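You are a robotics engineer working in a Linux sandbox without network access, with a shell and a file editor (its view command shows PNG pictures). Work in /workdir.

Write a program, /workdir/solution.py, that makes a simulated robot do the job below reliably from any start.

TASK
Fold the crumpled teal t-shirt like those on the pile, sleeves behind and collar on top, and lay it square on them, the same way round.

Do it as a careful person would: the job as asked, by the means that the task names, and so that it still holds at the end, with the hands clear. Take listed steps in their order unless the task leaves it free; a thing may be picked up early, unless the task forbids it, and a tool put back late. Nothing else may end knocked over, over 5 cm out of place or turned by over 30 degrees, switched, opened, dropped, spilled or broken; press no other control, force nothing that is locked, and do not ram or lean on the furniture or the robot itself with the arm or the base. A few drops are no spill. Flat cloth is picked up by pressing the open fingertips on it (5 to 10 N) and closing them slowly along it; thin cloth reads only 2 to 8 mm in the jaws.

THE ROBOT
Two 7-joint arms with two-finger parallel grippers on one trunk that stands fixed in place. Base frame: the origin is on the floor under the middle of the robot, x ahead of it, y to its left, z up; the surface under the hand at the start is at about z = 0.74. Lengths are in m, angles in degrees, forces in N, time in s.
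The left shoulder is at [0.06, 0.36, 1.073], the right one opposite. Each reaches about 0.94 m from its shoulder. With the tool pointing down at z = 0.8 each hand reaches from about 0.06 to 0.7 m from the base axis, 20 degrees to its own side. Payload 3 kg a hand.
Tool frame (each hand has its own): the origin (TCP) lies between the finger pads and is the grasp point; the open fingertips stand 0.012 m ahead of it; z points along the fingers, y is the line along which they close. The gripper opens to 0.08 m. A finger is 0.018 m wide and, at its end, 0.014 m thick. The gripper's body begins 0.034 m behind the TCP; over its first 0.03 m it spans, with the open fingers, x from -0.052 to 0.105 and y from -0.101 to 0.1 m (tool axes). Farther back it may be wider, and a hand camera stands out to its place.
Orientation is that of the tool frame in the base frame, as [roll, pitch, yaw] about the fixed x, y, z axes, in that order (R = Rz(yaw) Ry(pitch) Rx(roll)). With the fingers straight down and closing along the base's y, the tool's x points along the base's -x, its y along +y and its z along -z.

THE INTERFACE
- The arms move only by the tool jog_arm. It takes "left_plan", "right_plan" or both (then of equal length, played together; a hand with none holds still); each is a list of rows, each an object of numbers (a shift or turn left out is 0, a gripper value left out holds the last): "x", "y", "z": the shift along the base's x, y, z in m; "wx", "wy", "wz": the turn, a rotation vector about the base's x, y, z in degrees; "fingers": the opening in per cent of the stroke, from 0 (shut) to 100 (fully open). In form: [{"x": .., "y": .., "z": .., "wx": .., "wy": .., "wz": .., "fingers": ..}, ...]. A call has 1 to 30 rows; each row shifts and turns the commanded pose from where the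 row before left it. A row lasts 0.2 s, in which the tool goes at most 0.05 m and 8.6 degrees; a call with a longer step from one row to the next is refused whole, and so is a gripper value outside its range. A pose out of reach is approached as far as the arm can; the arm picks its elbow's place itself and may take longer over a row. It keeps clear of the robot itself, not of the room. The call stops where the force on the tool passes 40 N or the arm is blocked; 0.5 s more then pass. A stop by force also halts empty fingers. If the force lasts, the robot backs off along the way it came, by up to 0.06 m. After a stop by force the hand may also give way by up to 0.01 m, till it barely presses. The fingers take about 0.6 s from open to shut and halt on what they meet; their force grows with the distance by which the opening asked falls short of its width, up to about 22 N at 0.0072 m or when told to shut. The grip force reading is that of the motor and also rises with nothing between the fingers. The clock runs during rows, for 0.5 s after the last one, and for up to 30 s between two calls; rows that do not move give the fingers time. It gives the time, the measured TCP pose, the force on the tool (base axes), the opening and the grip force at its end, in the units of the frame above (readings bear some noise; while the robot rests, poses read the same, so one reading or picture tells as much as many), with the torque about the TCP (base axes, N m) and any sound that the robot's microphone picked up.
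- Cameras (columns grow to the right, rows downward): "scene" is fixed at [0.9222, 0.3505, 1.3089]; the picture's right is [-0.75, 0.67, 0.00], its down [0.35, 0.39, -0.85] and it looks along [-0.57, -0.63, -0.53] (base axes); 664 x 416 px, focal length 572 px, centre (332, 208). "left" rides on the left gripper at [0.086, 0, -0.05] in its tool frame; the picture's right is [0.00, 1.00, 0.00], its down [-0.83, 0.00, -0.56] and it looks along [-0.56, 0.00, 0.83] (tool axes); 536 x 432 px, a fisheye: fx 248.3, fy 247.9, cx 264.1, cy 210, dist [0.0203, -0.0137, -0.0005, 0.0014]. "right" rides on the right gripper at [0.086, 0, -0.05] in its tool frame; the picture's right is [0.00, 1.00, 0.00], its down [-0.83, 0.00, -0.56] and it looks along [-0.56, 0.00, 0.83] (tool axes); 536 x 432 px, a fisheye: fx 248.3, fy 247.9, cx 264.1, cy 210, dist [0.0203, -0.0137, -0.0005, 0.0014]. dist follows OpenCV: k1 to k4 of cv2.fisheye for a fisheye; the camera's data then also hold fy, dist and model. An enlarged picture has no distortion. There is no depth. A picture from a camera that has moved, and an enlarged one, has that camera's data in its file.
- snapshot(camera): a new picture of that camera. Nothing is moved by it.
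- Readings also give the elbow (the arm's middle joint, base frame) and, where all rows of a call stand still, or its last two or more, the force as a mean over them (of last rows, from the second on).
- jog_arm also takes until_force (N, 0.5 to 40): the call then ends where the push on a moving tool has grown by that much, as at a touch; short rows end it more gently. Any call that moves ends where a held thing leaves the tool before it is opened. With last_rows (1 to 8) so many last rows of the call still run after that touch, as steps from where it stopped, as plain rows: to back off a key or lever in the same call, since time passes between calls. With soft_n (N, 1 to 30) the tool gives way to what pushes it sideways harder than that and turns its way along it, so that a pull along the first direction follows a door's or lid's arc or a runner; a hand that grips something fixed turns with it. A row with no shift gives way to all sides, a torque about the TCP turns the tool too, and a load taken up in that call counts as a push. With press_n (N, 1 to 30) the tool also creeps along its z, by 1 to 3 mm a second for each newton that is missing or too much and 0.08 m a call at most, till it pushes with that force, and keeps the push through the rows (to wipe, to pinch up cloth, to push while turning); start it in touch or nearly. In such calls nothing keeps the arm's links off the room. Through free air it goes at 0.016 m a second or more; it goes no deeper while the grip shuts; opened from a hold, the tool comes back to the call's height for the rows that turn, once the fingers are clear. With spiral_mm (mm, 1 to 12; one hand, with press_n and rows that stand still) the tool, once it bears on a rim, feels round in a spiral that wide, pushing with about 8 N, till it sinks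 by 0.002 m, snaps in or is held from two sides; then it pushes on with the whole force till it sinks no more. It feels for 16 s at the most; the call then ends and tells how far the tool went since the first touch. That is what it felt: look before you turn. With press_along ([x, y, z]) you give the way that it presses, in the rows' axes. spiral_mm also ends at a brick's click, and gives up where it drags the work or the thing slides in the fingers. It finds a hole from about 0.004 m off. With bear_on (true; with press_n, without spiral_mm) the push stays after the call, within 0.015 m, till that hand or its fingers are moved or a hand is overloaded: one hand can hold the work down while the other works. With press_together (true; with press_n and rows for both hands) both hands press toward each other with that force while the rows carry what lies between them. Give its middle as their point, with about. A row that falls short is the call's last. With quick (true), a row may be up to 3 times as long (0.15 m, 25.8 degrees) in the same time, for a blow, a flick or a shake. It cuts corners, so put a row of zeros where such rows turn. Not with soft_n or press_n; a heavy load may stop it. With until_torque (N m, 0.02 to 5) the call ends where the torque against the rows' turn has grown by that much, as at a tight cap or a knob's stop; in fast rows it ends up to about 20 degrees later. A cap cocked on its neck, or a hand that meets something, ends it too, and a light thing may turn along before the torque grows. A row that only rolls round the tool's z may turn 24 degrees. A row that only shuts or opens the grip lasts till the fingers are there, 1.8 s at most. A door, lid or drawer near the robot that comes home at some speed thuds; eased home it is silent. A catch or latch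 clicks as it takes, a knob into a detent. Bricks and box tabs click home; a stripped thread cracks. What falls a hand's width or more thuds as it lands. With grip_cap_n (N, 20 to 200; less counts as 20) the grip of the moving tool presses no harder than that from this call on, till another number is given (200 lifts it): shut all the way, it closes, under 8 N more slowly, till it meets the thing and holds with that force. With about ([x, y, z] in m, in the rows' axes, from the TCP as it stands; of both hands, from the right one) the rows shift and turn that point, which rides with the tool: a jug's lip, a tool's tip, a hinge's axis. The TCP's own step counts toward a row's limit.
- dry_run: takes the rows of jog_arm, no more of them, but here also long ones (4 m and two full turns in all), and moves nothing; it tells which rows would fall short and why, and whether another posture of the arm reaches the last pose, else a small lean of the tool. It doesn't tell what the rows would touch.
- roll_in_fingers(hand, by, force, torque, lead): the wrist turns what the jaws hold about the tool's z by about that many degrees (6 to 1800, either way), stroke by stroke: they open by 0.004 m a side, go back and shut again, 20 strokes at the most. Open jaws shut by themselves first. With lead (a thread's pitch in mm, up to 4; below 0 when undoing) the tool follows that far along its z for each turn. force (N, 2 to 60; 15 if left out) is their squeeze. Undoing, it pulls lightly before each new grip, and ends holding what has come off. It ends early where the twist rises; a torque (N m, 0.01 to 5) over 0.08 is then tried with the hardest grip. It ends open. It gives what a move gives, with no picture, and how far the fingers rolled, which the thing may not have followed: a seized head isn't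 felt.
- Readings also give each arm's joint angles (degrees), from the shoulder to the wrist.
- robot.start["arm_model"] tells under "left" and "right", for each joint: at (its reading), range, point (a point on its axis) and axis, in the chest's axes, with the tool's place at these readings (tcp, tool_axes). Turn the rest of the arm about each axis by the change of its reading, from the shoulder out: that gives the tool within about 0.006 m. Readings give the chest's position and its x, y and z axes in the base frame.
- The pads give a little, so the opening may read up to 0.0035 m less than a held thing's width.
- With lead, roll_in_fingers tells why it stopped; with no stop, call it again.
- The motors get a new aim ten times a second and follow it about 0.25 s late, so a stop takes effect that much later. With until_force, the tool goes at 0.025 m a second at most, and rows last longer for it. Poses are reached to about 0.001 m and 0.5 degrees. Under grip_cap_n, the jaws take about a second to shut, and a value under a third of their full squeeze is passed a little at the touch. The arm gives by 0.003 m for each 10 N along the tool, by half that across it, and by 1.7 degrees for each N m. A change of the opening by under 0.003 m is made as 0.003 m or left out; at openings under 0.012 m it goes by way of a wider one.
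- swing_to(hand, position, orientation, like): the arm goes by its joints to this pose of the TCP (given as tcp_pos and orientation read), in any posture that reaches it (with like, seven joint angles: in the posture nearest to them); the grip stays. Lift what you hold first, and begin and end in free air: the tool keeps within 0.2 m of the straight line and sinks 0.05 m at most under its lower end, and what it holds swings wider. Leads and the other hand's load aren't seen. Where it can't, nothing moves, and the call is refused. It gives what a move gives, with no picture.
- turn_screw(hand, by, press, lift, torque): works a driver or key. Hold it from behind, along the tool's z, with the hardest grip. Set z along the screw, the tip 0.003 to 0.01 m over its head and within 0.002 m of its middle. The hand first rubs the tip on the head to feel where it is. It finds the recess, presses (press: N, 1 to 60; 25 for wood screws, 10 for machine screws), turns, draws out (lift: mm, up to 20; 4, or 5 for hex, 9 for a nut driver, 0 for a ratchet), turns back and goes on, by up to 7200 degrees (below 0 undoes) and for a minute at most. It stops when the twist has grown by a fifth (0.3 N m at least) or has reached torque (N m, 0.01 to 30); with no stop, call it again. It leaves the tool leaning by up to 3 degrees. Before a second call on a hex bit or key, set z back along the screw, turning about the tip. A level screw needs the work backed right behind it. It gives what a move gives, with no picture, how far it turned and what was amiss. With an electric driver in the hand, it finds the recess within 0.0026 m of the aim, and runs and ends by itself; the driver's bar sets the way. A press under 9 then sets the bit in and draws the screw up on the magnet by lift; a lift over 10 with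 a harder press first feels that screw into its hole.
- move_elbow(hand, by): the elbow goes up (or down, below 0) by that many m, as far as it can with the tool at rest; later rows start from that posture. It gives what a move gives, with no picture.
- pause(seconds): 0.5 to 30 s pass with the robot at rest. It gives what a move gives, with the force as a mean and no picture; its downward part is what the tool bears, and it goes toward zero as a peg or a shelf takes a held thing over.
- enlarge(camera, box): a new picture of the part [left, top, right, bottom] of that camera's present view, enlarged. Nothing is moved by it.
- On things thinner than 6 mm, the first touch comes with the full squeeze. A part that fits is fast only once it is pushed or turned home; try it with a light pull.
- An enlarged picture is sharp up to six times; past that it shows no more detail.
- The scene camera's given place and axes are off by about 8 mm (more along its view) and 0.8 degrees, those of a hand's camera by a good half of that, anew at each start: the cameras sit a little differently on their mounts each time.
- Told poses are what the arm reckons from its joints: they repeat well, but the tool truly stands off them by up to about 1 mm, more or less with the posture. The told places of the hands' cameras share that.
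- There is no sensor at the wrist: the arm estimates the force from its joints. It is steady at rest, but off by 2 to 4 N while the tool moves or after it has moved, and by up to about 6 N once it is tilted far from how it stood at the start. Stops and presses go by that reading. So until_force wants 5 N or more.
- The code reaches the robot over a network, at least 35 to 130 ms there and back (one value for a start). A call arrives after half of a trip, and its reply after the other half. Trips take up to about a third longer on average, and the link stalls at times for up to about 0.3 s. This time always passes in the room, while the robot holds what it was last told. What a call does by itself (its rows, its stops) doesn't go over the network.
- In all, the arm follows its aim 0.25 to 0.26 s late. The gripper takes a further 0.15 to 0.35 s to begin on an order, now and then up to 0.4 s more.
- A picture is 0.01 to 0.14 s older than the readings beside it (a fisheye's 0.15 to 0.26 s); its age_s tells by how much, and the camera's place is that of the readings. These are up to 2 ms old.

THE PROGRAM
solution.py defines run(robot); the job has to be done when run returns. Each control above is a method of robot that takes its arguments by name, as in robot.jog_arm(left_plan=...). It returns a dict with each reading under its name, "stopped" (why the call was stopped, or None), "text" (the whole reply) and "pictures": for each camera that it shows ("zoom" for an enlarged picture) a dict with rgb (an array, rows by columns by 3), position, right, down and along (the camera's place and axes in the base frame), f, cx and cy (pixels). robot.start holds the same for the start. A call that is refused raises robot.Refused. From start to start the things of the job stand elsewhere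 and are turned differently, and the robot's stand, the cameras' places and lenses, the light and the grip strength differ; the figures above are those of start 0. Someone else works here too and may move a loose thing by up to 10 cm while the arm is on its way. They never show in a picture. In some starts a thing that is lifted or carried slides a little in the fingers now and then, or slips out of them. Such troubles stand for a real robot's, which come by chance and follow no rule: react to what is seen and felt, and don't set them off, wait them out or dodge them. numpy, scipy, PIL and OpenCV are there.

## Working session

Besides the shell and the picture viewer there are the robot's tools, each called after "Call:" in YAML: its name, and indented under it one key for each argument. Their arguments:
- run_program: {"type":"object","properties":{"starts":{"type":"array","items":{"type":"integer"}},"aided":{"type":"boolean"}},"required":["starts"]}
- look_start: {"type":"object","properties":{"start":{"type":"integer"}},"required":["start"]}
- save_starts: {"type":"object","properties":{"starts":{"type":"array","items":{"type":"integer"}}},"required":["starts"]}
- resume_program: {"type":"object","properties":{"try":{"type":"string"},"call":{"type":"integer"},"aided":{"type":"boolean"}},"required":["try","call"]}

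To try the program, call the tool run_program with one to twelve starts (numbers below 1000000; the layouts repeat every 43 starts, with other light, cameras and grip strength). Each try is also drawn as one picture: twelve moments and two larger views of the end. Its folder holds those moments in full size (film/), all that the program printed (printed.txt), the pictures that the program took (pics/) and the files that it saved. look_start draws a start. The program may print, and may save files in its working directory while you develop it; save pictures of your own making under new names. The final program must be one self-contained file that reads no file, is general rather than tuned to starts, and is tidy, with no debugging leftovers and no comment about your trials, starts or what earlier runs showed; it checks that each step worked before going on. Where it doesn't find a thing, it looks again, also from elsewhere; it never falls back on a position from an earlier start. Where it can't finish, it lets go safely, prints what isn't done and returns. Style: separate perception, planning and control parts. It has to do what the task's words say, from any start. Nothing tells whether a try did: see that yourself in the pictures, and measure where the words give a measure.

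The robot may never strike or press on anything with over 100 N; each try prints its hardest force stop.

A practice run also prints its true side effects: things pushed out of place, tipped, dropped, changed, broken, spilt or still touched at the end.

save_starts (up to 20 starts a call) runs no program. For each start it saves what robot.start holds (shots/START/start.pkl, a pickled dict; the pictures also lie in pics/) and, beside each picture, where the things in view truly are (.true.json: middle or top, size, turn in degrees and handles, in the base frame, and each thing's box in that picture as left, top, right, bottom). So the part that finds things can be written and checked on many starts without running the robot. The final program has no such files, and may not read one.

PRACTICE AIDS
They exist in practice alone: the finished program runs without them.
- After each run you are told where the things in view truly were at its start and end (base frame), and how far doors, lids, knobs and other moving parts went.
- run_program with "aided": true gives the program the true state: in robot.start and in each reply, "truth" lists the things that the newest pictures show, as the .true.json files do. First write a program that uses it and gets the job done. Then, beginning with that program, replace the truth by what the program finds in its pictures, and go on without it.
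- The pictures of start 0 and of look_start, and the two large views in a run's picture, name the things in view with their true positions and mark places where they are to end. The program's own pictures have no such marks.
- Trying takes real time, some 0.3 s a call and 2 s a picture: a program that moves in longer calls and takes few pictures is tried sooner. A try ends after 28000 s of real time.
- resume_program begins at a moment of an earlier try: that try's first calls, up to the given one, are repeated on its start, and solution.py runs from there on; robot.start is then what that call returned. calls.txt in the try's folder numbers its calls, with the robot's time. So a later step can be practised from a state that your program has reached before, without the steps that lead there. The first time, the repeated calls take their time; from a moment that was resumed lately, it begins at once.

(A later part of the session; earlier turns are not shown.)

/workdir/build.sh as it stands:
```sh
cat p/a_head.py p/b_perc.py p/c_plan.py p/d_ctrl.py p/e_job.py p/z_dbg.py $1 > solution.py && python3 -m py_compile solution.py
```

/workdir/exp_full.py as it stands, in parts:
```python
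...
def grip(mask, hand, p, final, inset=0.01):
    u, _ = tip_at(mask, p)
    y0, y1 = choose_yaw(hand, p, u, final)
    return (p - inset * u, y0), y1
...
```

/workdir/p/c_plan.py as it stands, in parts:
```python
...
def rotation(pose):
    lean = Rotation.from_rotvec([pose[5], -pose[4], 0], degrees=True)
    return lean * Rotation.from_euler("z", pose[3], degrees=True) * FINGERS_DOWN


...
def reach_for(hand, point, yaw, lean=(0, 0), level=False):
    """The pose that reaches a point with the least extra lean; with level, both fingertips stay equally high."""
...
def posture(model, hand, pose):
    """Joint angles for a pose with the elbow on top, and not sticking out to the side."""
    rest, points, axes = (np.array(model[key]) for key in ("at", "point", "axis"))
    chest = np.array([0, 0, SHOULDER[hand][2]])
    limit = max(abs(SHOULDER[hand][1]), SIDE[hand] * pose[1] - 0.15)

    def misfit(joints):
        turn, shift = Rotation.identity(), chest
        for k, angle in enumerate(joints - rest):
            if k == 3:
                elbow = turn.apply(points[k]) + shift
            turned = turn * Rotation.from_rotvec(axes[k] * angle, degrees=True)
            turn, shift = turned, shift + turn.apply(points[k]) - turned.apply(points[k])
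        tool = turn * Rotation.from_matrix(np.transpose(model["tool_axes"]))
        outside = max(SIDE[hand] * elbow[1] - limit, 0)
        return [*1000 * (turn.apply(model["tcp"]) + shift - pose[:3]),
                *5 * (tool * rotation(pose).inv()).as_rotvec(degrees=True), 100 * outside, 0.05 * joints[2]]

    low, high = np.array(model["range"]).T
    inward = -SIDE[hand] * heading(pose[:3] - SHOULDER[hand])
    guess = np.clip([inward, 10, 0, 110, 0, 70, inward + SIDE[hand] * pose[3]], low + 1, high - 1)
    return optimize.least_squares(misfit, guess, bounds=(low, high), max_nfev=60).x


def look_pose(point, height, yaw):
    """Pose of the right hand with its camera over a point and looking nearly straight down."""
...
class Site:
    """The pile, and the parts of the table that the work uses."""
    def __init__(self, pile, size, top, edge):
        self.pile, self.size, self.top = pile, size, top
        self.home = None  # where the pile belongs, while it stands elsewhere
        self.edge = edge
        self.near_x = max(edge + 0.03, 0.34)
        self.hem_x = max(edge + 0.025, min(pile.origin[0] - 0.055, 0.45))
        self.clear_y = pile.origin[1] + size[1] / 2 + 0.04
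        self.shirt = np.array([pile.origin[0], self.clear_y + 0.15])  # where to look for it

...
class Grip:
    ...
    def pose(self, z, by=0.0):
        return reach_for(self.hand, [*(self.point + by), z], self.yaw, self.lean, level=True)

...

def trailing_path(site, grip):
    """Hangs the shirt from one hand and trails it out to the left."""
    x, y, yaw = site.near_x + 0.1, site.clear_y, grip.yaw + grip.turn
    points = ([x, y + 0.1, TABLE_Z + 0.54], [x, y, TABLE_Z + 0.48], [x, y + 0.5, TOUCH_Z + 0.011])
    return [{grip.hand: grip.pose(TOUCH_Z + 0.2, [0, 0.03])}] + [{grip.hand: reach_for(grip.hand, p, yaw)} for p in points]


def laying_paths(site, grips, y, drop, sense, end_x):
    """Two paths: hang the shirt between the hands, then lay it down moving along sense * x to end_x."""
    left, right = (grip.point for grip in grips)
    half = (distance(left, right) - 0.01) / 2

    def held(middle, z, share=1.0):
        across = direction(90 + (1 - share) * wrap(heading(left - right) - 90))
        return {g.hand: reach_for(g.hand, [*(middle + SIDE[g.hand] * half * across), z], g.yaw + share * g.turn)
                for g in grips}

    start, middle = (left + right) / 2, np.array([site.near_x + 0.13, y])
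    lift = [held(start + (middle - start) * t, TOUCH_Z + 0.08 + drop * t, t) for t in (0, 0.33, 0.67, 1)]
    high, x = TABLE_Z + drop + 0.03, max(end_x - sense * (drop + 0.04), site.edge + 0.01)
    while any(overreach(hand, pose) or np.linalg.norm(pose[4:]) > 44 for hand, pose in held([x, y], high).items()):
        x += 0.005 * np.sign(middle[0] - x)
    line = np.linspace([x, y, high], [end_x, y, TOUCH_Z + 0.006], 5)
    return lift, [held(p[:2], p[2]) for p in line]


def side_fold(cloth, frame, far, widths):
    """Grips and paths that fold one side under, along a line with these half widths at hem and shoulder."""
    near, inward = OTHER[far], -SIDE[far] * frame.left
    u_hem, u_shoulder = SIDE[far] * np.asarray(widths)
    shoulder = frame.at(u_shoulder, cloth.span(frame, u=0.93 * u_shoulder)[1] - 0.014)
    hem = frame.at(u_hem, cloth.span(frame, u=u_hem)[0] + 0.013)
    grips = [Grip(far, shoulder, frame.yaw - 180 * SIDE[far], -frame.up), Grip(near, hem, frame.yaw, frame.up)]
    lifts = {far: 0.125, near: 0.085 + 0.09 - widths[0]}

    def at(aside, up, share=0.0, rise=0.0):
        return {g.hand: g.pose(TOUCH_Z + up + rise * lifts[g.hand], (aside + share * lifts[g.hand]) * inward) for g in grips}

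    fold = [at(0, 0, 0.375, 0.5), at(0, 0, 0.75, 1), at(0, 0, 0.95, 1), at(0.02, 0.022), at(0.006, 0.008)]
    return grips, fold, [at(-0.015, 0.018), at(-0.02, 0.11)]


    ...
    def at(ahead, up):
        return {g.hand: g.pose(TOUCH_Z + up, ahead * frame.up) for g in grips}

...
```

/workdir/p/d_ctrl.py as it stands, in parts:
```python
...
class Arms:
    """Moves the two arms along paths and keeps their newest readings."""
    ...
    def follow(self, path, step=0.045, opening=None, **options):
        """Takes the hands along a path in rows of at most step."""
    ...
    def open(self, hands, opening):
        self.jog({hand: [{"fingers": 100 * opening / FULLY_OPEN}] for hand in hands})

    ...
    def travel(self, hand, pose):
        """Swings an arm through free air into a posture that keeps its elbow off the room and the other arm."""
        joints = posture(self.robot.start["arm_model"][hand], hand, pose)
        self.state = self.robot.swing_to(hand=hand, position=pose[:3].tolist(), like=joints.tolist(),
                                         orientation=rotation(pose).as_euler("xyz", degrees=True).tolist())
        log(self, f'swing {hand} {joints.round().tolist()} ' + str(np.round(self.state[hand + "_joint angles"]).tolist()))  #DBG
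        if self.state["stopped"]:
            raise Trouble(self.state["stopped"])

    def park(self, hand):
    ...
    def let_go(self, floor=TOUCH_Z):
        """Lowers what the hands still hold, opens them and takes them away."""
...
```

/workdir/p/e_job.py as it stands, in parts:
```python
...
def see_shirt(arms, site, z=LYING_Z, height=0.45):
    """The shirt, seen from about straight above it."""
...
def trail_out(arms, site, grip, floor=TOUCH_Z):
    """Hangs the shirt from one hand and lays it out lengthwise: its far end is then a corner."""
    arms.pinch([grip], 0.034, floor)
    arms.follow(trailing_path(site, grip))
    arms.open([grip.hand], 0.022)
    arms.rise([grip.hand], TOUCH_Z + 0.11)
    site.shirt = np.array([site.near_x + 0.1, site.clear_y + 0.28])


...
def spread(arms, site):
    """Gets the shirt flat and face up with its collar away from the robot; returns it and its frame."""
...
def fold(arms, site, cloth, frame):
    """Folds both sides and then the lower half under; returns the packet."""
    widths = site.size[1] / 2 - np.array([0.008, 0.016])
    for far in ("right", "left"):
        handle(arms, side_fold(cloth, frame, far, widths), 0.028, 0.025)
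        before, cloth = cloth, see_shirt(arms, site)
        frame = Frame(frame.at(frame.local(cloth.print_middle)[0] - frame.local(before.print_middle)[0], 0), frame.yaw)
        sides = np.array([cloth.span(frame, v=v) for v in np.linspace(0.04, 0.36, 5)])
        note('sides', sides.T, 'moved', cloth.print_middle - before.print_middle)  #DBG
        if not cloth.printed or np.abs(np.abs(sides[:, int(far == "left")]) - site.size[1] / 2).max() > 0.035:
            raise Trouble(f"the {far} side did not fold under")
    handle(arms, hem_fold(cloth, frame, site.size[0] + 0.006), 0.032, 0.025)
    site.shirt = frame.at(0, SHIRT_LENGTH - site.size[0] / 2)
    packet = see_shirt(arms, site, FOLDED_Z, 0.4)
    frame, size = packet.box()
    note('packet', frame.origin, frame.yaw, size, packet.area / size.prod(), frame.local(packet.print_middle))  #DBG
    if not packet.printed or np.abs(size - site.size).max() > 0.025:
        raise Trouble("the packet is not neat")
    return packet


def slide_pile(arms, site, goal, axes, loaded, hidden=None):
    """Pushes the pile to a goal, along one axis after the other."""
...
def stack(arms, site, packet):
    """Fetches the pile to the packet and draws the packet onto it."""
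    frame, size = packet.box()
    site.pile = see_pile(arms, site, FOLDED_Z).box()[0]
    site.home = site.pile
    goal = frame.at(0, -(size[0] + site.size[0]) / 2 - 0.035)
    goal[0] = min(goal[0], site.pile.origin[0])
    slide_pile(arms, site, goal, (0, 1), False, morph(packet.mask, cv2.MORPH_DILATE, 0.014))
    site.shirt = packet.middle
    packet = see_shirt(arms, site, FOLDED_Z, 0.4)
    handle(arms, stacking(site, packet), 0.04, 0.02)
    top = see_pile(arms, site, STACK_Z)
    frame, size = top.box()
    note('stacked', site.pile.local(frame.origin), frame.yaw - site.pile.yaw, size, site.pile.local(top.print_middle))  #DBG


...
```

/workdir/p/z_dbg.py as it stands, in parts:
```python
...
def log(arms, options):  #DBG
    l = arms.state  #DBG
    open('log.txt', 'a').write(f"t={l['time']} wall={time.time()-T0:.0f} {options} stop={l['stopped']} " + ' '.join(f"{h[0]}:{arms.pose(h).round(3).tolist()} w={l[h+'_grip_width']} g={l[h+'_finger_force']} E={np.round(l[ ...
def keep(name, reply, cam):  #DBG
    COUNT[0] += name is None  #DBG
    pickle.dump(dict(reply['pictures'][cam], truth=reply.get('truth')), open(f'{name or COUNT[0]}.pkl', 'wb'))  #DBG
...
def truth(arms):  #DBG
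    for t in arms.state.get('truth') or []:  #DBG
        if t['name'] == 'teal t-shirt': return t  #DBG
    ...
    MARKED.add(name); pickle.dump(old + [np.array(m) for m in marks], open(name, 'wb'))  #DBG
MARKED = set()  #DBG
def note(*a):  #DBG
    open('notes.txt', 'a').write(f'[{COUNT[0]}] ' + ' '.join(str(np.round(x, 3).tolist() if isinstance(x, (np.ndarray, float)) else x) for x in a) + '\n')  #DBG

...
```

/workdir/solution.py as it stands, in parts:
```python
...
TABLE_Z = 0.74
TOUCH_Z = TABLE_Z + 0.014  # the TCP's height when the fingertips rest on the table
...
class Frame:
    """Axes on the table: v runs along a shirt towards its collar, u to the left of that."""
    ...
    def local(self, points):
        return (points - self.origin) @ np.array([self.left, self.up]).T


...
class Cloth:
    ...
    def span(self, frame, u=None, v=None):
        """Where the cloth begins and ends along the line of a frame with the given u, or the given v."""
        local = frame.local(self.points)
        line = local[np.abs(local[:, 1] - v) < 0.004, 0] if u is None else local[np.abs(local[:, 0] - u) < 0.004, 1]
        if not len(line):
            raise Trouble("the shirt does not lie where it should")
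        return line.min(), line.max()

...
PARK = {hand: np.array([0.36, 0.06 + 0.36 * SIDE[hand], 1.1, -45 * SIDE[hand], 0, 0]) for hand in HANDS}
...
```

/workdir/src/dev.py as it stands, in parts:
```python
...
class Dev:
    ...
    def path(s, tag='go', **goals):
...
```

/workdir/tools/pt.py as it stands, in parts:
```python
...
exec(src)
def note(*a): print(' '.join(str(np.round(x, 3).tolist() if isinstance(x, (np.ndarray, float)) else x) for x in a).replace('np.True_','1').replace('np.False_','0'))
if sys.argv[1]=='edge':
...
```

```bash
cd /workdir; for r in runs/037*; do echo "== $r"; grep -v "pinch\|^ " $r/notes.txt | sed 's/np.True_/1/g; s/np.False_/0/g' | cut -c1-200; done
```

```text
== runs/037_start0
[5] cal 4 [2.689, 1.749, 0.442, -1.913, -12.645, -2.27] [0.612, -0.444, 0.789] 0.211 pile [0.648, -0.446] 1.146 [0.227, 0.188] edges [0.413, 0.411, 0.411, 0.411, 0.411, 0.411]
[6] spread heap hem None printed False area 0.033
[7] spread long hem None printed False area 0.057
[8] spread triangle hem None printed False area 0.087
[9]   flat (False, 0, 1, 1, 1) [[0.084, 0.312], [-0.084, 0.332]] [0.0, 0.247] [0.327, 0.325, 0.324, 0.323] 0.269 -0.185 [0.454, 0.002] -7.285
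[9] spread heap hem [[0.45, 0.156], [0.456, -0.166]] printed True area 0.108
[10]   flat (True, 1, 1, 1, 1) [[0.053, 0.432], [-0.053, 0.435]] [0.005, 0.284] [0.322, 0.318, 0.32, 0.32] 0.188 -0.208 [0.45, -0.001] 0.551
[11] sides [[-0.065, -0.064, -0.063, -0.066, -0.069], [0.161, 0.162, 0.163, 0.188, 0.19]] moved [0.003, -0.01]
[12] sides [[-0.066, -0.069, -0.07, -0.071, -0.071], [0.084, 0.081, 0.082, 0.081, 0.085]] moved [0.004, 0.003]
[12] Traceback (most recent call last):
Refused: it found no way there; nothing moved

== runs/037_start10
[5] cal 4 [1.234, 1.641, 0.357, -7.488, -4.05, -9.959] [0.512, -0.596, 0.783] 0.456 pile [0.547, -0.596] 0.0 [0.224, 0.186] edges [0.311, 0.309, 0.309, 0.311, 0.311, 0.309]
[6] spread heap hem None printed False area 0.032
[7] spread long hem None printed False area 0.051
[8] spread triangle hem None printed False area 0.086
[9] spread heap hem [[0.356, 0.014], [0.36, -0.306]] printed False area 0.106
[10]   flat (True, 0, 1, 1, 1) [[0.038, 0.429], [-0.038, 0.416]] [0.006, 0.28] [0.312, 0.315, 0.315, 0.315] 0.187 -0.203 [0.449, -0.009] 2.573
[10] spread heap hem [[0.45, 0.146], [0.448, -0.158]] printed True area 0.136
[11]   flat (True, 1, 1, 1, 1) [[0.051, 0.431], [-0.051, 0.431]] [0.008, 0.282] [0.318, 0.314, 0.316, 0.316] 0.205 -0.199 [0.45, 0.0] 1.456
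[12] sides [[-0.086, -0.084, -0.078, -0.076, -0.076], [0.158, 0.16, 0.164, 0.214, 0.194]] moved [0.006, -0.011]
[13] sides [[-0.083, -0.083, -0.081, -0.077, -0.073], [0.081, 0.071, 0.071, 0.071, 0.075]] moved [0.005, 0.004]
[13] Traceback (most recent call last):
Refused: it found no way there; nothing moved

== runs/037_start13
[5] cal 4 [1.888, 0.256, 0.13, -1.238, -7.572, 3.092] [0.663, -0.444, 0.786] 0.147 pile [0.699, -0.446] 1.169 [0.226, 0.187] edges [0.463, 0.461, 0.463, 0.463, 0.463, 0.463]
[6] spread heap hem None printed False area 0.032
[7] spread long hem None printed False area 0.06
[8] spread triangle hem None printed False area 0.084
[9] spread heap hem [[0.502, 0.144], [0.508, -0.162]] printed False area 0.102
[10]   flat (True, 1, 1, 1, 1) [[0.05, 0.427], [-0.05, 0.428]] [0.004, 0.279] [0.308, 0.312, 0.314, 0.312] 0.19 -0.194 [0.49, -0.007] -2.04
[10] Traceback (most recent call last):
Refused: it found no way there; nothing moved

== runs/037_start2
[5] cal 4 [7.015, 2.089, 0.445, 1.968, -8.373, -1.942] [0.462, -0.394, 0.786] 0.274 pile [0.499, -0.396] 1.146 [0.226, 0.188] edges [0.303, 0.263, 0.263, 0.263, 0.263, 0.263]
[6] spread heap hem None printed False area 0.032
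[6] trouble stopped in row 30 (right hand): the arm was blocked (forearm on something outside); the commanded pose is now the measured one
[8] spread heap hem None printed False area 0.02
[8] trouble the fingers caught no cloth
[9] spread heap hem None printed False area 0.021
[9] trouble the fingers caught no cloth
[10] spread heap hem None printed False area 0.023
[11] spread long hem None printed False area 0.067
[12] spread triangle hem None printed False area 0.086
[13] spread heap hem [[0.346, 0.172], [0.348, -0.144]] printed False area 0.128
[14] spread long hem None printed False area 0.056
[15] spread triangle hem None printed False area 0.087
[16]   flat (False, 1, 1, 0, 1) [[0.052, 0.396], [-0.052, 0.396]] [0.004, 0.263] [0.266, 0.286, 0.298, 0.334] 0.199 -0.179 [0.445, 0.003] -1.037
[16] spread heap hem [[0.442, 0.15], [0.448, -0.138]] printed True area 0.117
[17]   flat (True, 1, 1, 1, 1) [[0.052, 0.421], [-0.052, 0.423]] [-0.004, 0.283] [0.288, 0.296, 0.304, 0.312] 0.194 -0.245 [0.438, 0.0] 0.782
[18] sides [[-0.098, -0.091, -0.084, -0.079, -0.076], [0.146, 0.149, 0.152, 0.193, 0.17]] moved [0.009, -0.003]
[19] sides [[-0.1, -0.097, -0.092, -0.085, -0.08], [0.093, 0.087, 0.076, 0.075, 0.074]] moved [0.005, 0.006]
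[19] Traceback (most recent call last):
Refused: it found no way there; nothing moved

== runs/037_start20
[5] cal 4 [3.795, -2.482, -0.715, 1.294, -4.228, -2.495] [0.563, -0.495, 0.779] 0.296 pile [0.598, -0.496] 1.169 [0.223, 0.184] edges [0.365, 0.363, 0.363, 0.367, 0.367, 0.365]
[6] spread heap hem None printed False area 0.032
[7] spread long hem None printed False area 0.058
[8] spread triangle hem None printed False area 0.086
[9]   flat (False, 0, 1, 1, 1) [[0.087, 0.311], [-0.087, 0.3]] [-0.002, 0.241] [0.321, 0.317, 0.315, 0.317] 0.221 -0.229 [0.418, -0.052] 3.129
[9] spread heap hem [[0.41, 0.104], [0.426, -0.212]] printed True area 0.104
[10]   flat (True, 1, 1, 1, 1) [[0.051, 0.419], [-0.051, 0.419]] [0.009, 0.273] [0.304, 0.308, 0.312, 0.314] 0.189 -0.187 [0.463, -0.01] 0.146
[11] sides [[-0.076, -0.064, -0.062, -0.064, -0.07], [0.158, 0.16, 0.162, 0.184, 0.192]] moved [0.004, -0.008]
[12] sides [[-0.072, -0.066, -0.068, -0.07, -0.071], [0.082, 0.078, 0.078, 0.082, 0.088]] moved [0.004, 0.0]
[12] Traceback (most recent call last):
Refused: it found no way there; nothing moved

== runs/037_start27
[5] cal 4 [-2.514, -0.099, -0.028, -4.267, -9.542, -3.119] [0.412, -0.544, 0.785] 0.374 pile [0.446, -0.545] 1.193 [0.223, 0.186] edges [0.211, 0.209, 0.205, 0.211, 0.211, 0.209]
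[6] spread heap hem None printed False area 0.031
[7] spread long hem None printed False area 0.05
[8] spread triangle hem None printed False area 0.07
[9]   flat (False, 1, 1, 0, 0) [[0.053, 0.391], [-0.053, 0.391]] [0.003, 0.254] [0.252, 0.251, 0.26, 0.298] 0.143 -0.215 [0.389, -0.007] 8.658
[9] spread heap hem [[0.382, 0.134], [0.396, -0.142]] printed True area 0.099
[10]   flat (False, 1, 1, 0, 0) [[0.052, 0.395], [-0.052, 0.397]] [0.004, 0.26] [0.253, 0.249, 0.259, 0.295] 0.144 -0.207 [0.398, 0.001] 4.193
[10] spread heap hem [[0.408, 0.146], [0.388, -0.136]] printed True area 0.104
[11]   flat (True, 1, 1, 0, 0) [[0.053, 0.415], [-0.053, 0.422]] [-0.002, 0.278] [0.274, 0.279, 0.287, 0.294] 0.148 -0.214 [0.385, -0.005] 7.326
[11] spread heap hem [[0.37, 0.138], [0.398, -0.134]] printed True area 0.115
[12]   flat (True, 1, 1, 1, 1) [[0.052, 0.423], [-0.052, 0.424]] [-0.005, 0.279] [0.294, 0.302, 0.306, 0.308] 0.241 -0.202 [0.395, -0.004] -0.565
[13] sides [[-0.076, -0.065, -0.062, -0.069, -0.071], [0.152, 0.153, 0.154, 0.221, 0.179]] moved [0.007, -0.01]
[14] sides [[-0.074, -0.065, -0.068, -0.073, -0.075], [0.102, 0.081, 0.078, 0.079, 0.081]] moved [0.001, 0.004]
[14] Traceback (most recent call last):
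Refused: it found no way there; nothing moved

== runs/037_start35
[5] cal 4 [7.702, 0.327, 0.018, -0.854, -2.926, 0.993] [0.413, -0.445, 0.787] 0.16 pile [0.448, -0.446] 1.146 [0.227, 0.188] edges [0.211, 0.211, 0.209, 0.213, 0.213, 0.207]
[6] spread heap hem None printed False area 0.033
[7] spread long hem None printed False area 0.057
[8] spread triangle hem None printed False area 0.087
[9]   flat (False, 0, 1, 1, 1) [[0.088, 0.331], [-0.088, 0.314]] [-0.001, 0.249] [0.326, 0.322, 0.322, 0.32] 0.227 -0.229 [0.353, -0.009] 2.349
[9] spread heap hem [[0.348, 0.15], [0.358, -0.172]] printed True area 0.11
[10]   flat (True, 1, 1, 1, 1) [[0.051, 0.432], [-0.051, 0.434]] [0.009, 0.287] [0.316, 0.318, 0.318, 0.318] 0.205 -0.193 [0.392, -0.006] 0.132
[11] sides [[-0.077, -0.075, -0.075, -0.075, -0.077], [0.16, 0.163, 0.163, 0.213, 0.203]] moved [0.006, -0.012]
[12] sides [[-0.077, -0.075, -0.077, -0.079, -0.082], [0.089, 0.073, 0.075, 0.073, 0.074]] moved [0.002, 0.006]
[12] Traceback (most recent call last):
Refused: it found no way there; nothing moved

== runs/037_start5
[5] cal 4 [4.804, 0.979, 0.188, 0.099, -1.741, 1.51] [0.563, -0.395, 0.786] 0.113 pile [0.599, -0.396] 1.146 [0.225, 0.187] edges [0.365, 0.365, 0.365, 0.363, 0.365, 0.365]
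[6] spread heap hem None printed False area 0.032
[7] spread long hem None printed False area 0.06
[8] spread triangle hem None printed False area 0.089
[9]   flat (False, 0, 1, 1, 1) [[0.088, 0.332], [-0.088, 0.33]] [0.001, 0.278] [0.324, 0.322, 0.318, 0.318] 0.238 -0.234 [0.407, 0.001] -0.489
[9] spread heap hem [[0.406, 0.16], [0.408, -0.16]] printed True area 0.116
[10]   flat (True, 1, 1, 1, 1) [[0.048, 0.423], [-0.048, 0.419]] [0.008, 0.271] [0.31, 0.312, 0.314, 0.314] 0.206 -0.19 [0.458, -0.007] 1.508
[11] sides [[-0.072, -0.07, -0.07, -0.073, -0.079], [0.162, 0.16, 0.162, 0.21, 0.178]] moved [0.007, -0.01]
[12] sides [[-0.075, -0.073, -0.073, -0.081, -0.086], [0.095, 0.075, 0.073, 0.073, 0.075]] moved [0.003, 0.009]
[12] Traceback (most recent call last):
Refused: it found no way there; nothing moved
```

```bash
cd /workdir; f() { sed 's/l:.*r:\[/r:[/; s/wall=[0-9]* //; s/stop=None//' | cut -c1-330; }; grep -B3 -A4 -m1 "blocked" runs/037_start2/log.txt | f; echo; tail -3 runs/037_start13/log.txt | cut -c1-330; grep -A12 Traceback runs/037_start13/notes.txt | grep -v "~~" | tail -6; cat > tools/el.py <<'EOF'
import sys,re,glob,json
for r in sorted(glob.glob(f'runs/{int(sys.argv[1]):03d}_*')):
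    E=[(json.loads(re.findall(r'E=(\[.*?\])',l)[1])[1],l.split()[0],re.findall(r'r:(\[.*?\])',l)[0]) for l in open(r+'/log.txt')]
    print(r,sorted(E)[:2])
EOF
python3 tools/el.py 37; python3 - <<'EOF'
import os,glob,shutil
for r in glob.glob('runs/037_*'):
    n=max(int(os.path.basename(f)[:-4]) for f in glob.glob(r+'/*.pkl')); shutil.copy(f'{r}/{n}.pkl',r+'/last.pkl')
EOF
COLS=8 HALF=0.26 python3 tools/m.py 37 245 @last
```

```text
t=31.6 {}  r:[0.446, -0.215, 0.793, 0.4, -0.099, -0.201] w=0.0338 g=0.0 E=[0.21, -0.3, 1.36] q3=0.4 
t=33.5 {'until_force': 12}  r:[0.446, -0.214, 0.762, 0.4, 0.199, 0.201] w=0.0338 g=0.1 E=[0.24, -0.29, 1.34] q3=0.7 
t=35.6 {'press_n': 7}  r:[0.447, -0.213, 0.758, 0.502, 0.496, 0.504] w=0.0036 g=43.7 E=[0.24, -0.29, 1.34] q3=1.1 
t=43.2 {} stop=stopped in row 30 (right hand): the arm was blocked (forearm on something outside); the commanded pose is now the measured one r:[0.438, -0.242, 1.227, 179.6, 0.103, 0.399] w=0.0034 g=44.1 E=[0.01, -0.45, 1.38] q3=-19.6 the right forearm leant on something, up to 41 N | stops so far: 1 | stopped in row 30 (right h
t=45.5 {}  r:[0.438, -0.243, 0.854, 179.5, 0.2, -0.002] w=0.0034 g=44.3 E=[0.14, -0.33, 1.39] q3=-29.2 stops so far: 1
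t=46.9 {}  r:[0.438, -0.242, 0.854, 179.5, 0.3, -0.003] w=0.0304 g=0.2 E=[0.14, -0.33, 1.39] q3=-29.2 stops so far: 1
t=47.6 {}  r:[0.438, -0.242, 0.884, 179.5, 0.3, -0.003] w=0.0304 g=0.1 E=[0.12, -0.36, 1.39] q3=-29.5 stops so far: 1
t=51.2 swing right [3.0, -47.0, 7.0, 155.0, 5.0, 72.0, -39.0] [5.0, -47.0, 5.0, 155.0, 4.0, 72.0, -38.0]  r:[0.36, -0.3, 1.1, 45.1, -0.0, 0.141] w=0.0304 g=0.0 E=[-0.11, -0.37, 1.35] q3=5.4 stops so far: 1

t=173.1 wall=564 swing right [35.0, 13.0, -0.0, 100.0, -16.0, 53.0, -131.0] [33.0, 13.0, 3.0, 99.0, -17.0, 53.0, -131.0] stop=None l:[0.36, 0.42, 1.1, -45.0, 0.071, 0.071] w=0.0221 g=0.0 E=[-0.11, 0.33, 1.35] q3=-0.9 r:[0.629, 0.008, 1.114, 175.0, 19.824, -1.734] w=0.0219 g=0.1 E=[0.19, -0.27, 1.36] q3=3.1 
t=174.7 wall=565 {} stop=None l:[0.36, 0.42, 1.1, -45.0, 0.071, 0.071] w=0.0221 g=0.1 E=[-0.11, 0.33, 1.35] q3=-0.9 r:[0.63, 0.007, 1.114, 175.0, 19.824, -1.734] w=0.0799 g=0.0 E=[0.19, -0.27, 1.36] q3=3.1 
t=177.6 wall=567 swing right [19.0, 66.0, -0.0, 49.0, -14.0, 41.0, -151.0] [17.0, 66.0, 2.0, 49.0, -16.0, 41.0, -150.0] stop=None l:[0.36, 0.42, 1.1, -45.0, 0.071, 0.071] w=0.0221 g=0.0 E=[-0.11, 0.33, 1.35] q3=-0.9 r:[0.89, -0.099, 0.884, 177.723, 25.983, -0.94] w=0.0799 g=0.0 E=[0.37, -0.26, 1.13] q3=2.2 
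    packet = fold(arms, site, *spread(arms, site))
  File "solution.py", line 785, in fold
    handle(arms, side_fold(cloth, frame, far, widths), 0.028, 0.025)
  File "solution.py", line 775, in handle
    arms.pinch(grips, opening)
  File "solution.py", line 592, in pinch
runs/037_start0 [(-0.38, 't=112.0', '[0.42, -0.214, 1.093, -0.2, -0.1, 0.0]'), (-0.37, 't=198.9', '[0.36, -0.3, 1.1, 45.0, 0.071, -0.212]')]
runs/037_start10 [(-0.44, 't=47.7', '[0.438, -0.402, 1.16, 179.801, 0.301, 0.299]'), (-0.43, 't=23.8', '[0.633, -0.592, 1.084, 0.182, -20.1, 0.032]')]
runs/037_start13 [(-0.37, 't=117.2', '[0.471, -0.208, 1.094, -0.3, 0.101, 0.099]'), (-0.37, 't=20.8', '[0.727, -0.44, 1.084, 0.018, -19.9, -0.102]')]
runs/037_start2 [(-0.45, 't=212.1', '[0.32, -0.18, 1.093, -0.2, 0.2, -0.001]'), (-0.45, 't=43.2', '[0.438, -0.242, 1.227, 179.6, 0.103, 0.399]')]
runs/037_start20 [(-0.39, 't=122.4', '[0.374, -0.252, 1.093, 0.1, 0.0, -0.1]'), (-0.39, 't=42.9', '[0.494, -0.304, 1.161, 180.0, 0.0, 0.3]')]
runs/037_start27 [(-0.39, 't=20.7', '[0.534, -0.55, 1.084, 0.148, -19.801, 0.237]'), (-0.39, 't=21.5', '[0.534, -0.549, 1.083, 0.183, -19.8, 0.033]')]
runs/037_start35 [(-0.43, 't=114.7', '[0.318, -0.215, 1.093, -0.1, 0.3, -0.101]'), (-0.37, 't=108.6', '[0.469, -0.216, 1.151, 0.0, -0.2, -0.1]')]
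runs/037_start5 [(-0.39, 't=113.7', '[0.374, -0.222, 1.089, -0.1, -0.1, -0.1]'), (-0.37, 't=195.7', '[0.36, -0.3, 1.1, 44.7, 0.212, -0.072]')]
```

View /workdir/view/a.png

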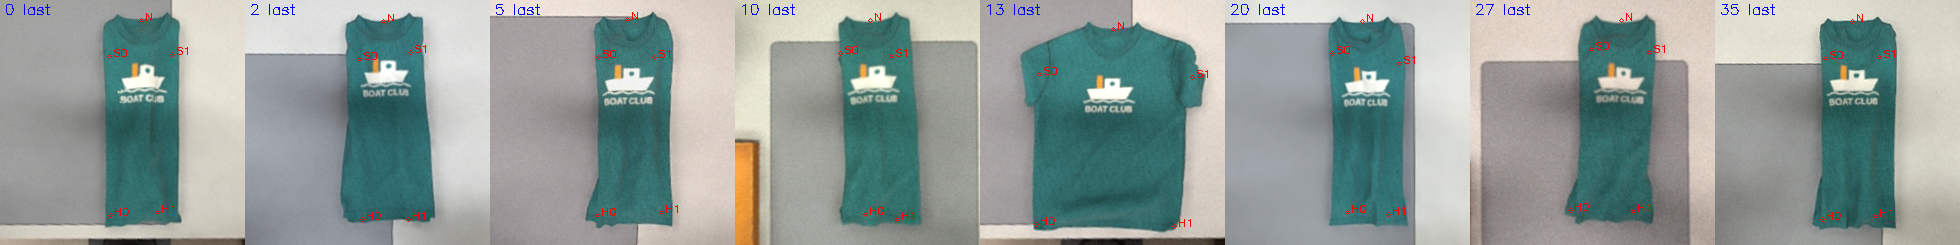

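```bash
cd /workdir; python3 - <<'EOF'
s=open('p/c_plan.py').read()
s=s.replace("self.near_x = max(edge + 0.03, 0.34)","self.near_x = max(edge + 0.03, 0.44)")
a=s.index("def trailing_path("); b=s.index("def laying_paths(")
s=s[:a]+'''def trailing_paths(site, grip):
    """Two paths: hang the shirt from one hand, then trail it out to the left."""
    x, y, yaw = site.near_x + 0.1, site.clear_y, grip.yaw + grip.turn
    lift = [grip.pose(TOUCH_Z + 0.2, [0, 0.03]), reach_for(grip.hand, [x, y + 0.1, TABLE_Z + 0.54], grip.yaw)]
    lay = [reach_for(grip.hand, [x, y + aside, TABLE_Z + up], yaw) for aside, up in ((0.1, 0.54), (0, 0.48), (0.5, 0.025))]
    return [{grip.hand: pose} for pose in lift], [{grip.hand: pose} for pose in lay]


'''+s[b:]
s=s.replace("at(0, 0, 0.95, 1), at(0.02, 0.022)","at(OVER, 0, 0.95, 1), at(0.02, 0.022)")
s=s.replace("lifts = {far: 0.125, near: 0.085 + 0.09 - widths[0]}","lifts = {far: 0.125, near: 0.175 - widths[0]}")
open('p/c_plan.py','w').write(s)
s=open('p/d_ctrl.py').read()
a=s.index("        self.state = self.robot.swing_to("); b=s.index("        log(self, f'swing")
s=s[:a]+'''        try:
            self.state = self.robot.swing_to(hand=hand, position=pose[:3].tolist(), like=joints.tolist(),
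                                             orientation=rotation(pose).as_euler("xyz", degrees=True).tolist())
        except self.robot.Refused:
            self.follow([{hand: pose}])
'''+s[b:]
open('p/d_ctrl.py','w').write(s)
s=open('p/e_job.py').read()
s=s.replace('''    arms.follow(trailing_path(site, grip))
''','''    lift, lay = trailing_paths(site, grip)
    arms.follow(lift)
    arms.travel(grip.hand, lay[0][grip.hand])
    arms.follow(lay[1:])
''')
s=s.replace("np.array([0.008, 0.016])","np.array(WID)")
s=s.replace('''        before, cloth = cloth, see_shirt(arms, site)
''','''        before, cloth = cloth, see_shirt(arms, site)
        note('  own', [frame.local(np.array(c[:2])).round(3).tolist() for c in (truth(arms) or {}).get('own_corners', [])])  #DBG
''')
s=s.replace('''    note('packet', frame''','''    note('  own', [frame.local(np.array(c[:2])).round(3).tolist() for c in (truth(arms) or {}).get('own_corners', [])], (truth(arms) or {}).get('top_z'), np.array([packet.span(frame, v=v) for v in (-0.09, -0.04, 0.01, 0.06)]).T)  #DBG
    note('packet', frame''')
s=s.replace('''    note('stacked',''','''    note('  truth', [(site.pile.local(np.array(t['centre'][:2])).round(3).tolist(), [site.pile.local(np.array(c[:2])).round(3).tolist() for c in t.get('corners', [])], t.get('top_z')) for t in LAST.get('truth') or [] if 'shirt' in t['name']])  #DBG
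    note('stacked',''')
open('p/e_job.py','w').write(s)
s=open('p/z_dbg.py').read()
s=s.replace("    COUNT[0] += name is None  #DBG","    COUNT[0] += name is None; LAST.update(reply)  #DBG").replace("for t in arms.state.get('truth') or []","for t in LAST.get('truth') or []").replace("MARKED = set()","MARKED = set(); LAST = {}")
open('p/z_dbg.py','w').write(s)
EOF
cat > exp_t.py <<'EOF'
def main(robot):
    arms = Arms(robot); arms.mount_error = np.array([4.804, 0.979, 0.188, 0.099, -1.741, 1.51]) / 1000
    site = Site(Frame([0.599, -0.396], 1.1), np.array([0.225, 0.187]), 0.786, 0.365)
    site.shirt = np.array([0.68, 0])
    packet = fold(arms, site, *spread(arms, site))
    if FULL:
        stack(arms, site, packet)
        slide_pile(arms, site, site.home.origin, (1, 0), True)
        arms.let_go()
EOF
cat > v.sh <<'EOF'
sh build.sh $1; shift
for kv in "$@"; do sed -i "s/\b${kv%%=*}\b/${kv#*=}/g" solution.py; done
EOF
sh v.sh exp_t.py FULL=1 OVER=0.035 "WID=[0.002,0.006]"; grep snapshot runs/037_start5/calls.txt | sed -n 10p
```

```text
80 167.1 s snapshot
```

Call:
resume_program:
  try: "runs/037_start5"
  call: 80
  aided: true

```text
start 5: the program ran to its end; ended at 187 s after 9 calls; force stops 0; side effects: ts tee is still touched; picture: runs/038_start5/film.png
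truly, at the start (base frame, m): teal t-shirt middle [0.649, -0.086, 0.766], its own corners (two of the hem, then the upper outer ends) [[0.58, -0.178, 0.742], [0.593, -0.004, 0.747], [0.645, -0.044, 0.741], [0.637, -0.13, 0.741]], the middle of its top edge [0.674, -0.019, 0.751], 22% lying open; folded teal t-shirt middle [0.6, -0.397, 0.771], turned -89.0 degrees; folded teal t-shirt middle [0.61, -0.393, 0.75], turned -91.0 degrees
truly, at the end (base frame, m): teal t-shirt middle [0.67, 0.014, 0.753], its own corners (two of the hem, then the upper outer ends) [[0.448, 0.147, 0.742], [0.459, -0.105, 0.756], [0.772, -0.147, 0.746], [0.743, 0.156, 0.741]], the middle of its top edge [0.875, -0.004, 0.744], 75% lying open; folded teal t-shirt middle [0.61, -0.393, 0.75], turned -91.0 degrees; folded teal t-shirt middle [0.6, -0.397, 0.771], turned -89.0 degrees
Trouble('the right arm fell short')
```

```bash
cd /workdir; cat > tools/n.sh <<'EOF'
for r in runs/$1*; do echo "== $r"; grep -v "${2:-pinch\|^ \|flat}" $r/notes.txt | sed 's/np.True_/1/g; s/np.False_/0/g; s/, /,/g; s/0\.\([0-9]\)/.\1/g' | cut -c1-260; done
EOF
sh tools/n.sh 038; python3 tools/el.py 38; COLS=6 HALF=0.24 python3 tools/m.py 38 320 @2 @3 @4 ^9 ^10 ^11
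```

```text
== runs/038_start5
[1] Traceback (most recent call last):
<run_path>.Trouble: the right arm fell short

runs/038_start5 [(-0.28, 't=167.9', '[0.597, 0.007, 1.113, 174.965, 20.006, -1.955]'), (-0.28, 't=168.6', '[0.596, 0.007, 1.113, 174.965, 20.006, -1.955]')]
```

View /workdir/view/a.png

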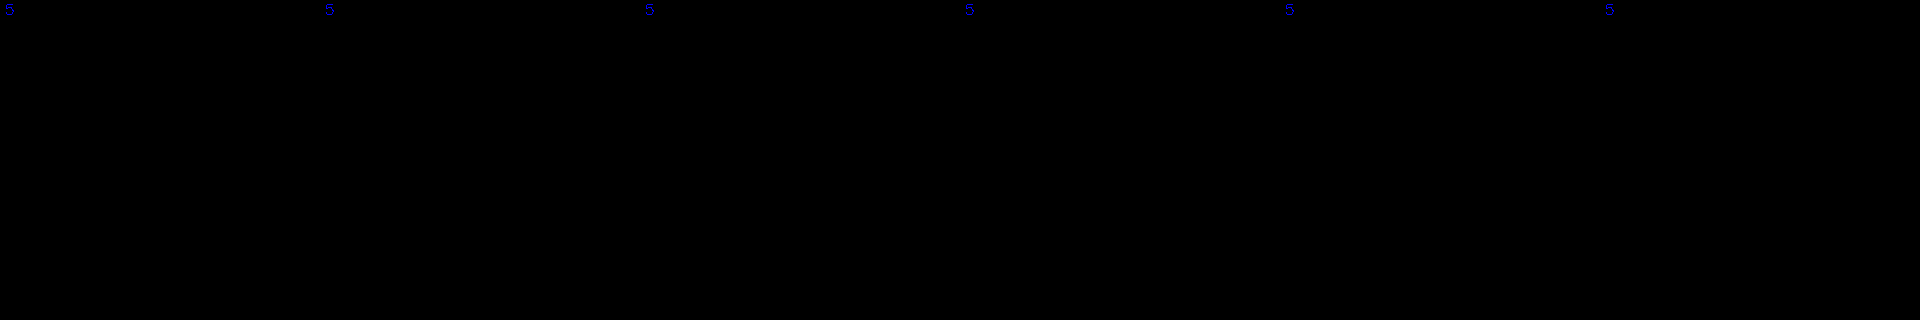

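```bash
cd /workdir; tail -2 runs/038*/log.txt | cut -c1-700; tail -3 runs/038*/notes.txt | head -1 ; grep pinch runs/038*/notes.txt | head -1
```

```text
t=184.4 wall=463 {'press_n': 7} stop=None l:[0.46, -0.099, 0.755, 1.3, 0.002, -0.1] w=0.0029 g=7.1 E=[0.24, 0.16, 1.26] q3=0.0 r:[0.852, -0.084, 0.757, 181.516, 18.691, 0.591] w=0.0026 g=10.9 E=[0.37, -0.25, 1.07] q3=-0.8 
t=186.7 wall=471 {} stop=None l:[0.457, -0.063, 0.796, 1.4, -0.1, -0.002] w=0.0026 g=6.7 E=[0.22, 0.19, 1.3] q3=0.0 r:[0.846, -0.027, 0.828, 181.319, 20.992, 0.579] w=0.0023 g=11.0 E=[0.37, -0.25, 1.1] q3=16.6 left hand out of reach, approached as far as the arm can: row 5 (row 5: the arm would meet the other arm; short by 0.007 m and 0.0 degrees)
    raise Trouble(f"the {hand} arm fell short")
[1]   pinch {'right': ([0.852, -0.084, 0.757, 181.516, 18.691, 0.591], 0.0026), 'left': ([0.46, -0.099, 0.755, 1.3, 0.002, -0.1], 0.0029)}
```

```bash
cd /workdir; sed -i 's/100 \* outside, 0.05 \* joints\[2\]\]/200 * outside, 0.03 * (joints[2] - 35)]/; s/with the elbow on top, and not sticking out to the side./with the elbow turned away from the other arm, but not sticking out./' p/c_plan.py; sh v.sh exp_t.py FULL=1 OVER=0.035 "WID=[0.002,0.006]"; python3 - <<'EOF'
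import pickle,time,numpy as np
exec(open('solution.py').read())
m=pickle.load(open('shots/0/start.pkl','rb'))['arm_model']
for h,p in [('right',look_pose(np.array([0.484,-0.397]),0.42,175)),('right',look_pose(np.array([0.45,-0.2]),0.42,175)),('right',look_pose(np.array([0.45,-0.2]),0.42,0)),('right',look_pose(np.array([0.7,-0.597]),0.42,0)),('left',PARK['left']),('right',PARK['right']),('left',reach_for('left',[0.88,0.08,0.88],-180,level=True)),('right',reach_for('right',[0.48,0.12,0.89],90,(0,-30))),('right',reach_for('right',[0.45,-0.72,0.89],-90)),('left',reach_for('left',[0.45,-0.08,0.89],0))]:
    print(h,p.round(2).tolist(),posture(m[h],h,p).round())
EOF
```

```text
right [0.4, -0.39, 1.08, 175.0, 19.92, -1.74] [ -39.  -59.   33.  164.   39.   55. -209.]
right [0.37, -0.19, 1.08, 175.0, 19.92, -1.74] [  -2.  -56.   35.  162.   24.   52. -163.]
right [0.53, -0.2, 1.08, 0.0, -20.0, -0.0] [-18.   4.  35. 110.   4.  86.  17.]
right [0.71, -0.57, 1.08, 0.0, -20.0, -0.0] [ -9.  44. -15.  49.   3. 106. -21.]
left [0.36, 0.42, 1.1, -45.0, 0.0, 0.0] [-55. -58.  35. 153.  29.  81. -85.]
right [0.36, -0.3, 1.1, 45.0, 0.0, 0.0] [-33. -58.  35. 153.  29.  81. -62.]
left [0.88, 0.08, 0.88, -180.0, 24.0, 0.0] [   5.   71.   33.   45.  -48.   50. -142.]
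right [0.48, 0.12, 0.89, 90.0, 0.0, -30.0] [ 30.  48.  34.  79. -39.  89. -19.]
right [0.45, -0.72, 0.89, -90.0, 0.0, 0.0] [-78.  16.  35. 131. -16.  37.  58.]
left [0.45, -0.08, 0.89, 0.0, 0.0, 0.0] [ 14.  26.  35. 118. -22.  42.  63.]
```

Call:
resume_program:
  try: "runs/037_start5"
  call: 80
  aided: true

```text
start 5: the program ran to its end; ended at 378 s after 88 calls; force stops 0; side effects: ts pile was pushed out of place; ts tee is still touched; picture: runs/039_start5/film.png
truly, at the start (base frame, m): teal t-shirt middle [0.649, -0.086, 0.766], its own corners (two of the hem, then the upper outer ends) [[0.58, -0.178, 0.742], [0.593, -0.004, 0.747], [0.645, -0.044, 0.741], [0.637, -0.13, 0.741]], the middle of its top edge [0.674, -0.019, 0.751], 22% lying open; folded teal t-shirt middle [0.6, -0.397, 0.771], turned -89.0 degrees; folded teal t-shirt middle [0.61, -0.393, 0.75], turned -91.0 degrees
truly, at the end (base frame, m): teal t-shirt middle [0.469, -0.38, 0.794], its own corners (two of the hem, then the upper outer ends) [[0.55, -0.32, 0.792], [0.553, -0.477, 0.786], [0.534, -0.394, 0.798], [0.524, -0.308, 0.797]], the middle of its top edge [0.585, -0.371, 0.784], 30% lying open; folded teal t-shirt middle [0.484, -0.391, 0.771], turned -92.0 degrees; folded teal t-shirt middle [0.49, -0.396, 0.75], turned -93.0 degrees
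Trouble('stopped in row 1 (right hand): the arm was blocked (forearm on something outside); the comm
```

```bash
cd /workdir; sh tools/n.sh 039; python3 tools/el.py 39; COLS=6 HALF=0.24 python3 tools/m.py 39 320 @2 @3 @4 ^9 ^10 ^11
```

```text
== runs/039_start5
[2]   own [[.152,-.003],[-.035,.003],[-.018,.342],[.157,.291]]
[2] sides [[-.083,-.082,-.082,-.082,-.083],[.159,.16,.162,.212,.181]] moved [.005,-.009]
[3]   own [[.045,.003],[-.025,.009],[-.008,.342],[.077,.327]]
[3] sides [[-.085,-.085,-.087,-.086,-.084],[.093,.087,.084,.082,.086]] moved [.004,.003]
[4]   own [[.057,.068],[-.073,.068],[.01,.062],[.076,.052]] .785 [[-.076,-.09,-.098,-.102],[.094,.098,.1,.102]]
[4] packet [.752,-.02] .0 [.23,.206] .87 [.021,-.038]
[6] pushed [-1.0,-.0] .11 [.483,-.399] 2.337
[7] pushed [.0,1.0] .379 [.487,-.017] 1.736
[9]   truth [([.009,-.015],[[.094,-.12],[-.083,-.109],[-.108,.067],[.106,.072]],.822),([-.001,.0],[],None),([-.005,.009],[],None)]
[9] stacked [-.0,-.009] -1.736 [.242,.224] [.023,-.052]
[10] pushed [-.0,-1.0] .38 [.477,-.394] .0
[10] Traceback (most recent call last):
<run_path>.Trouble: stopped in row 1 (right hand): the arm was blocked (forearm on something outside); the commanded pose is now the measured one

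runs/039_start5 [(-0.45, 't=378.1', '[0.331, -0.394, 0.759, 180.02, -7.7, -0.301]'), (-0.42, 't=376.9', '[0.33, -0.395, 0.758, 180.0, -7.9, -0.0]')]
```

```bash
cd /workdir; f() { sed 's/l:.*r:\[/r:[/; s/wall=[0-9]* //; s/stop=None//' | cut -c1-400; }; tail -5 runs/039*/log.txt | f
```

```text
t=371.2 {}  r:[0.404, -0.389, 1.084, 174.9, 20.12, -1.796] w=0.0796 g=0.1 E=[-0.1, -0.2, 1.31] q3=29.4 
t=373.0 swing right [-36.0, -26.0, 35.0, 168.0, 17.0, 49.0, -199.0] [-33.0, -25.0, 31.0, 169.0, 15.0, 48.0, -198.0]  r:[0.33, -0.394, 0.898, 180.1, -13.8, -0.024] w=0.0796 g=0.1 E=[0.02, -0.29, 1.39] q3=31.1 
t=373.9 {}  r:[0.331, -0.393, 0.819, 179.825, -14.201, -0.152] w=0.0796 g=0.1 E=[0.13, -0.35, 1.39] q3=35.2 
t=376.9 {'until_force': 12}  r:[0.33, -0.395, 0.758, 180.0, -7.9, -0.0] w=0.0796 g=0.1 E=[0.2, -0.42, 1.36] q3=11.6 
t=378.1 {} stop=stopped in row 1 (right hand): the arm was blocked (forearm on something outside); the commanded pose is now the measured one r:[0.331, -0.394, 0.759, 180.02, -7.7, -0.301] w=0.0796 g=0.0 E=[0.2, -0.45, 1.36] q3=23.5 the right forearm leant on something, up to 59 N | stops so far: 1 | stopped in row 1 (right hand): the arm was blocked (forearm on something outside); the commanded p
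```

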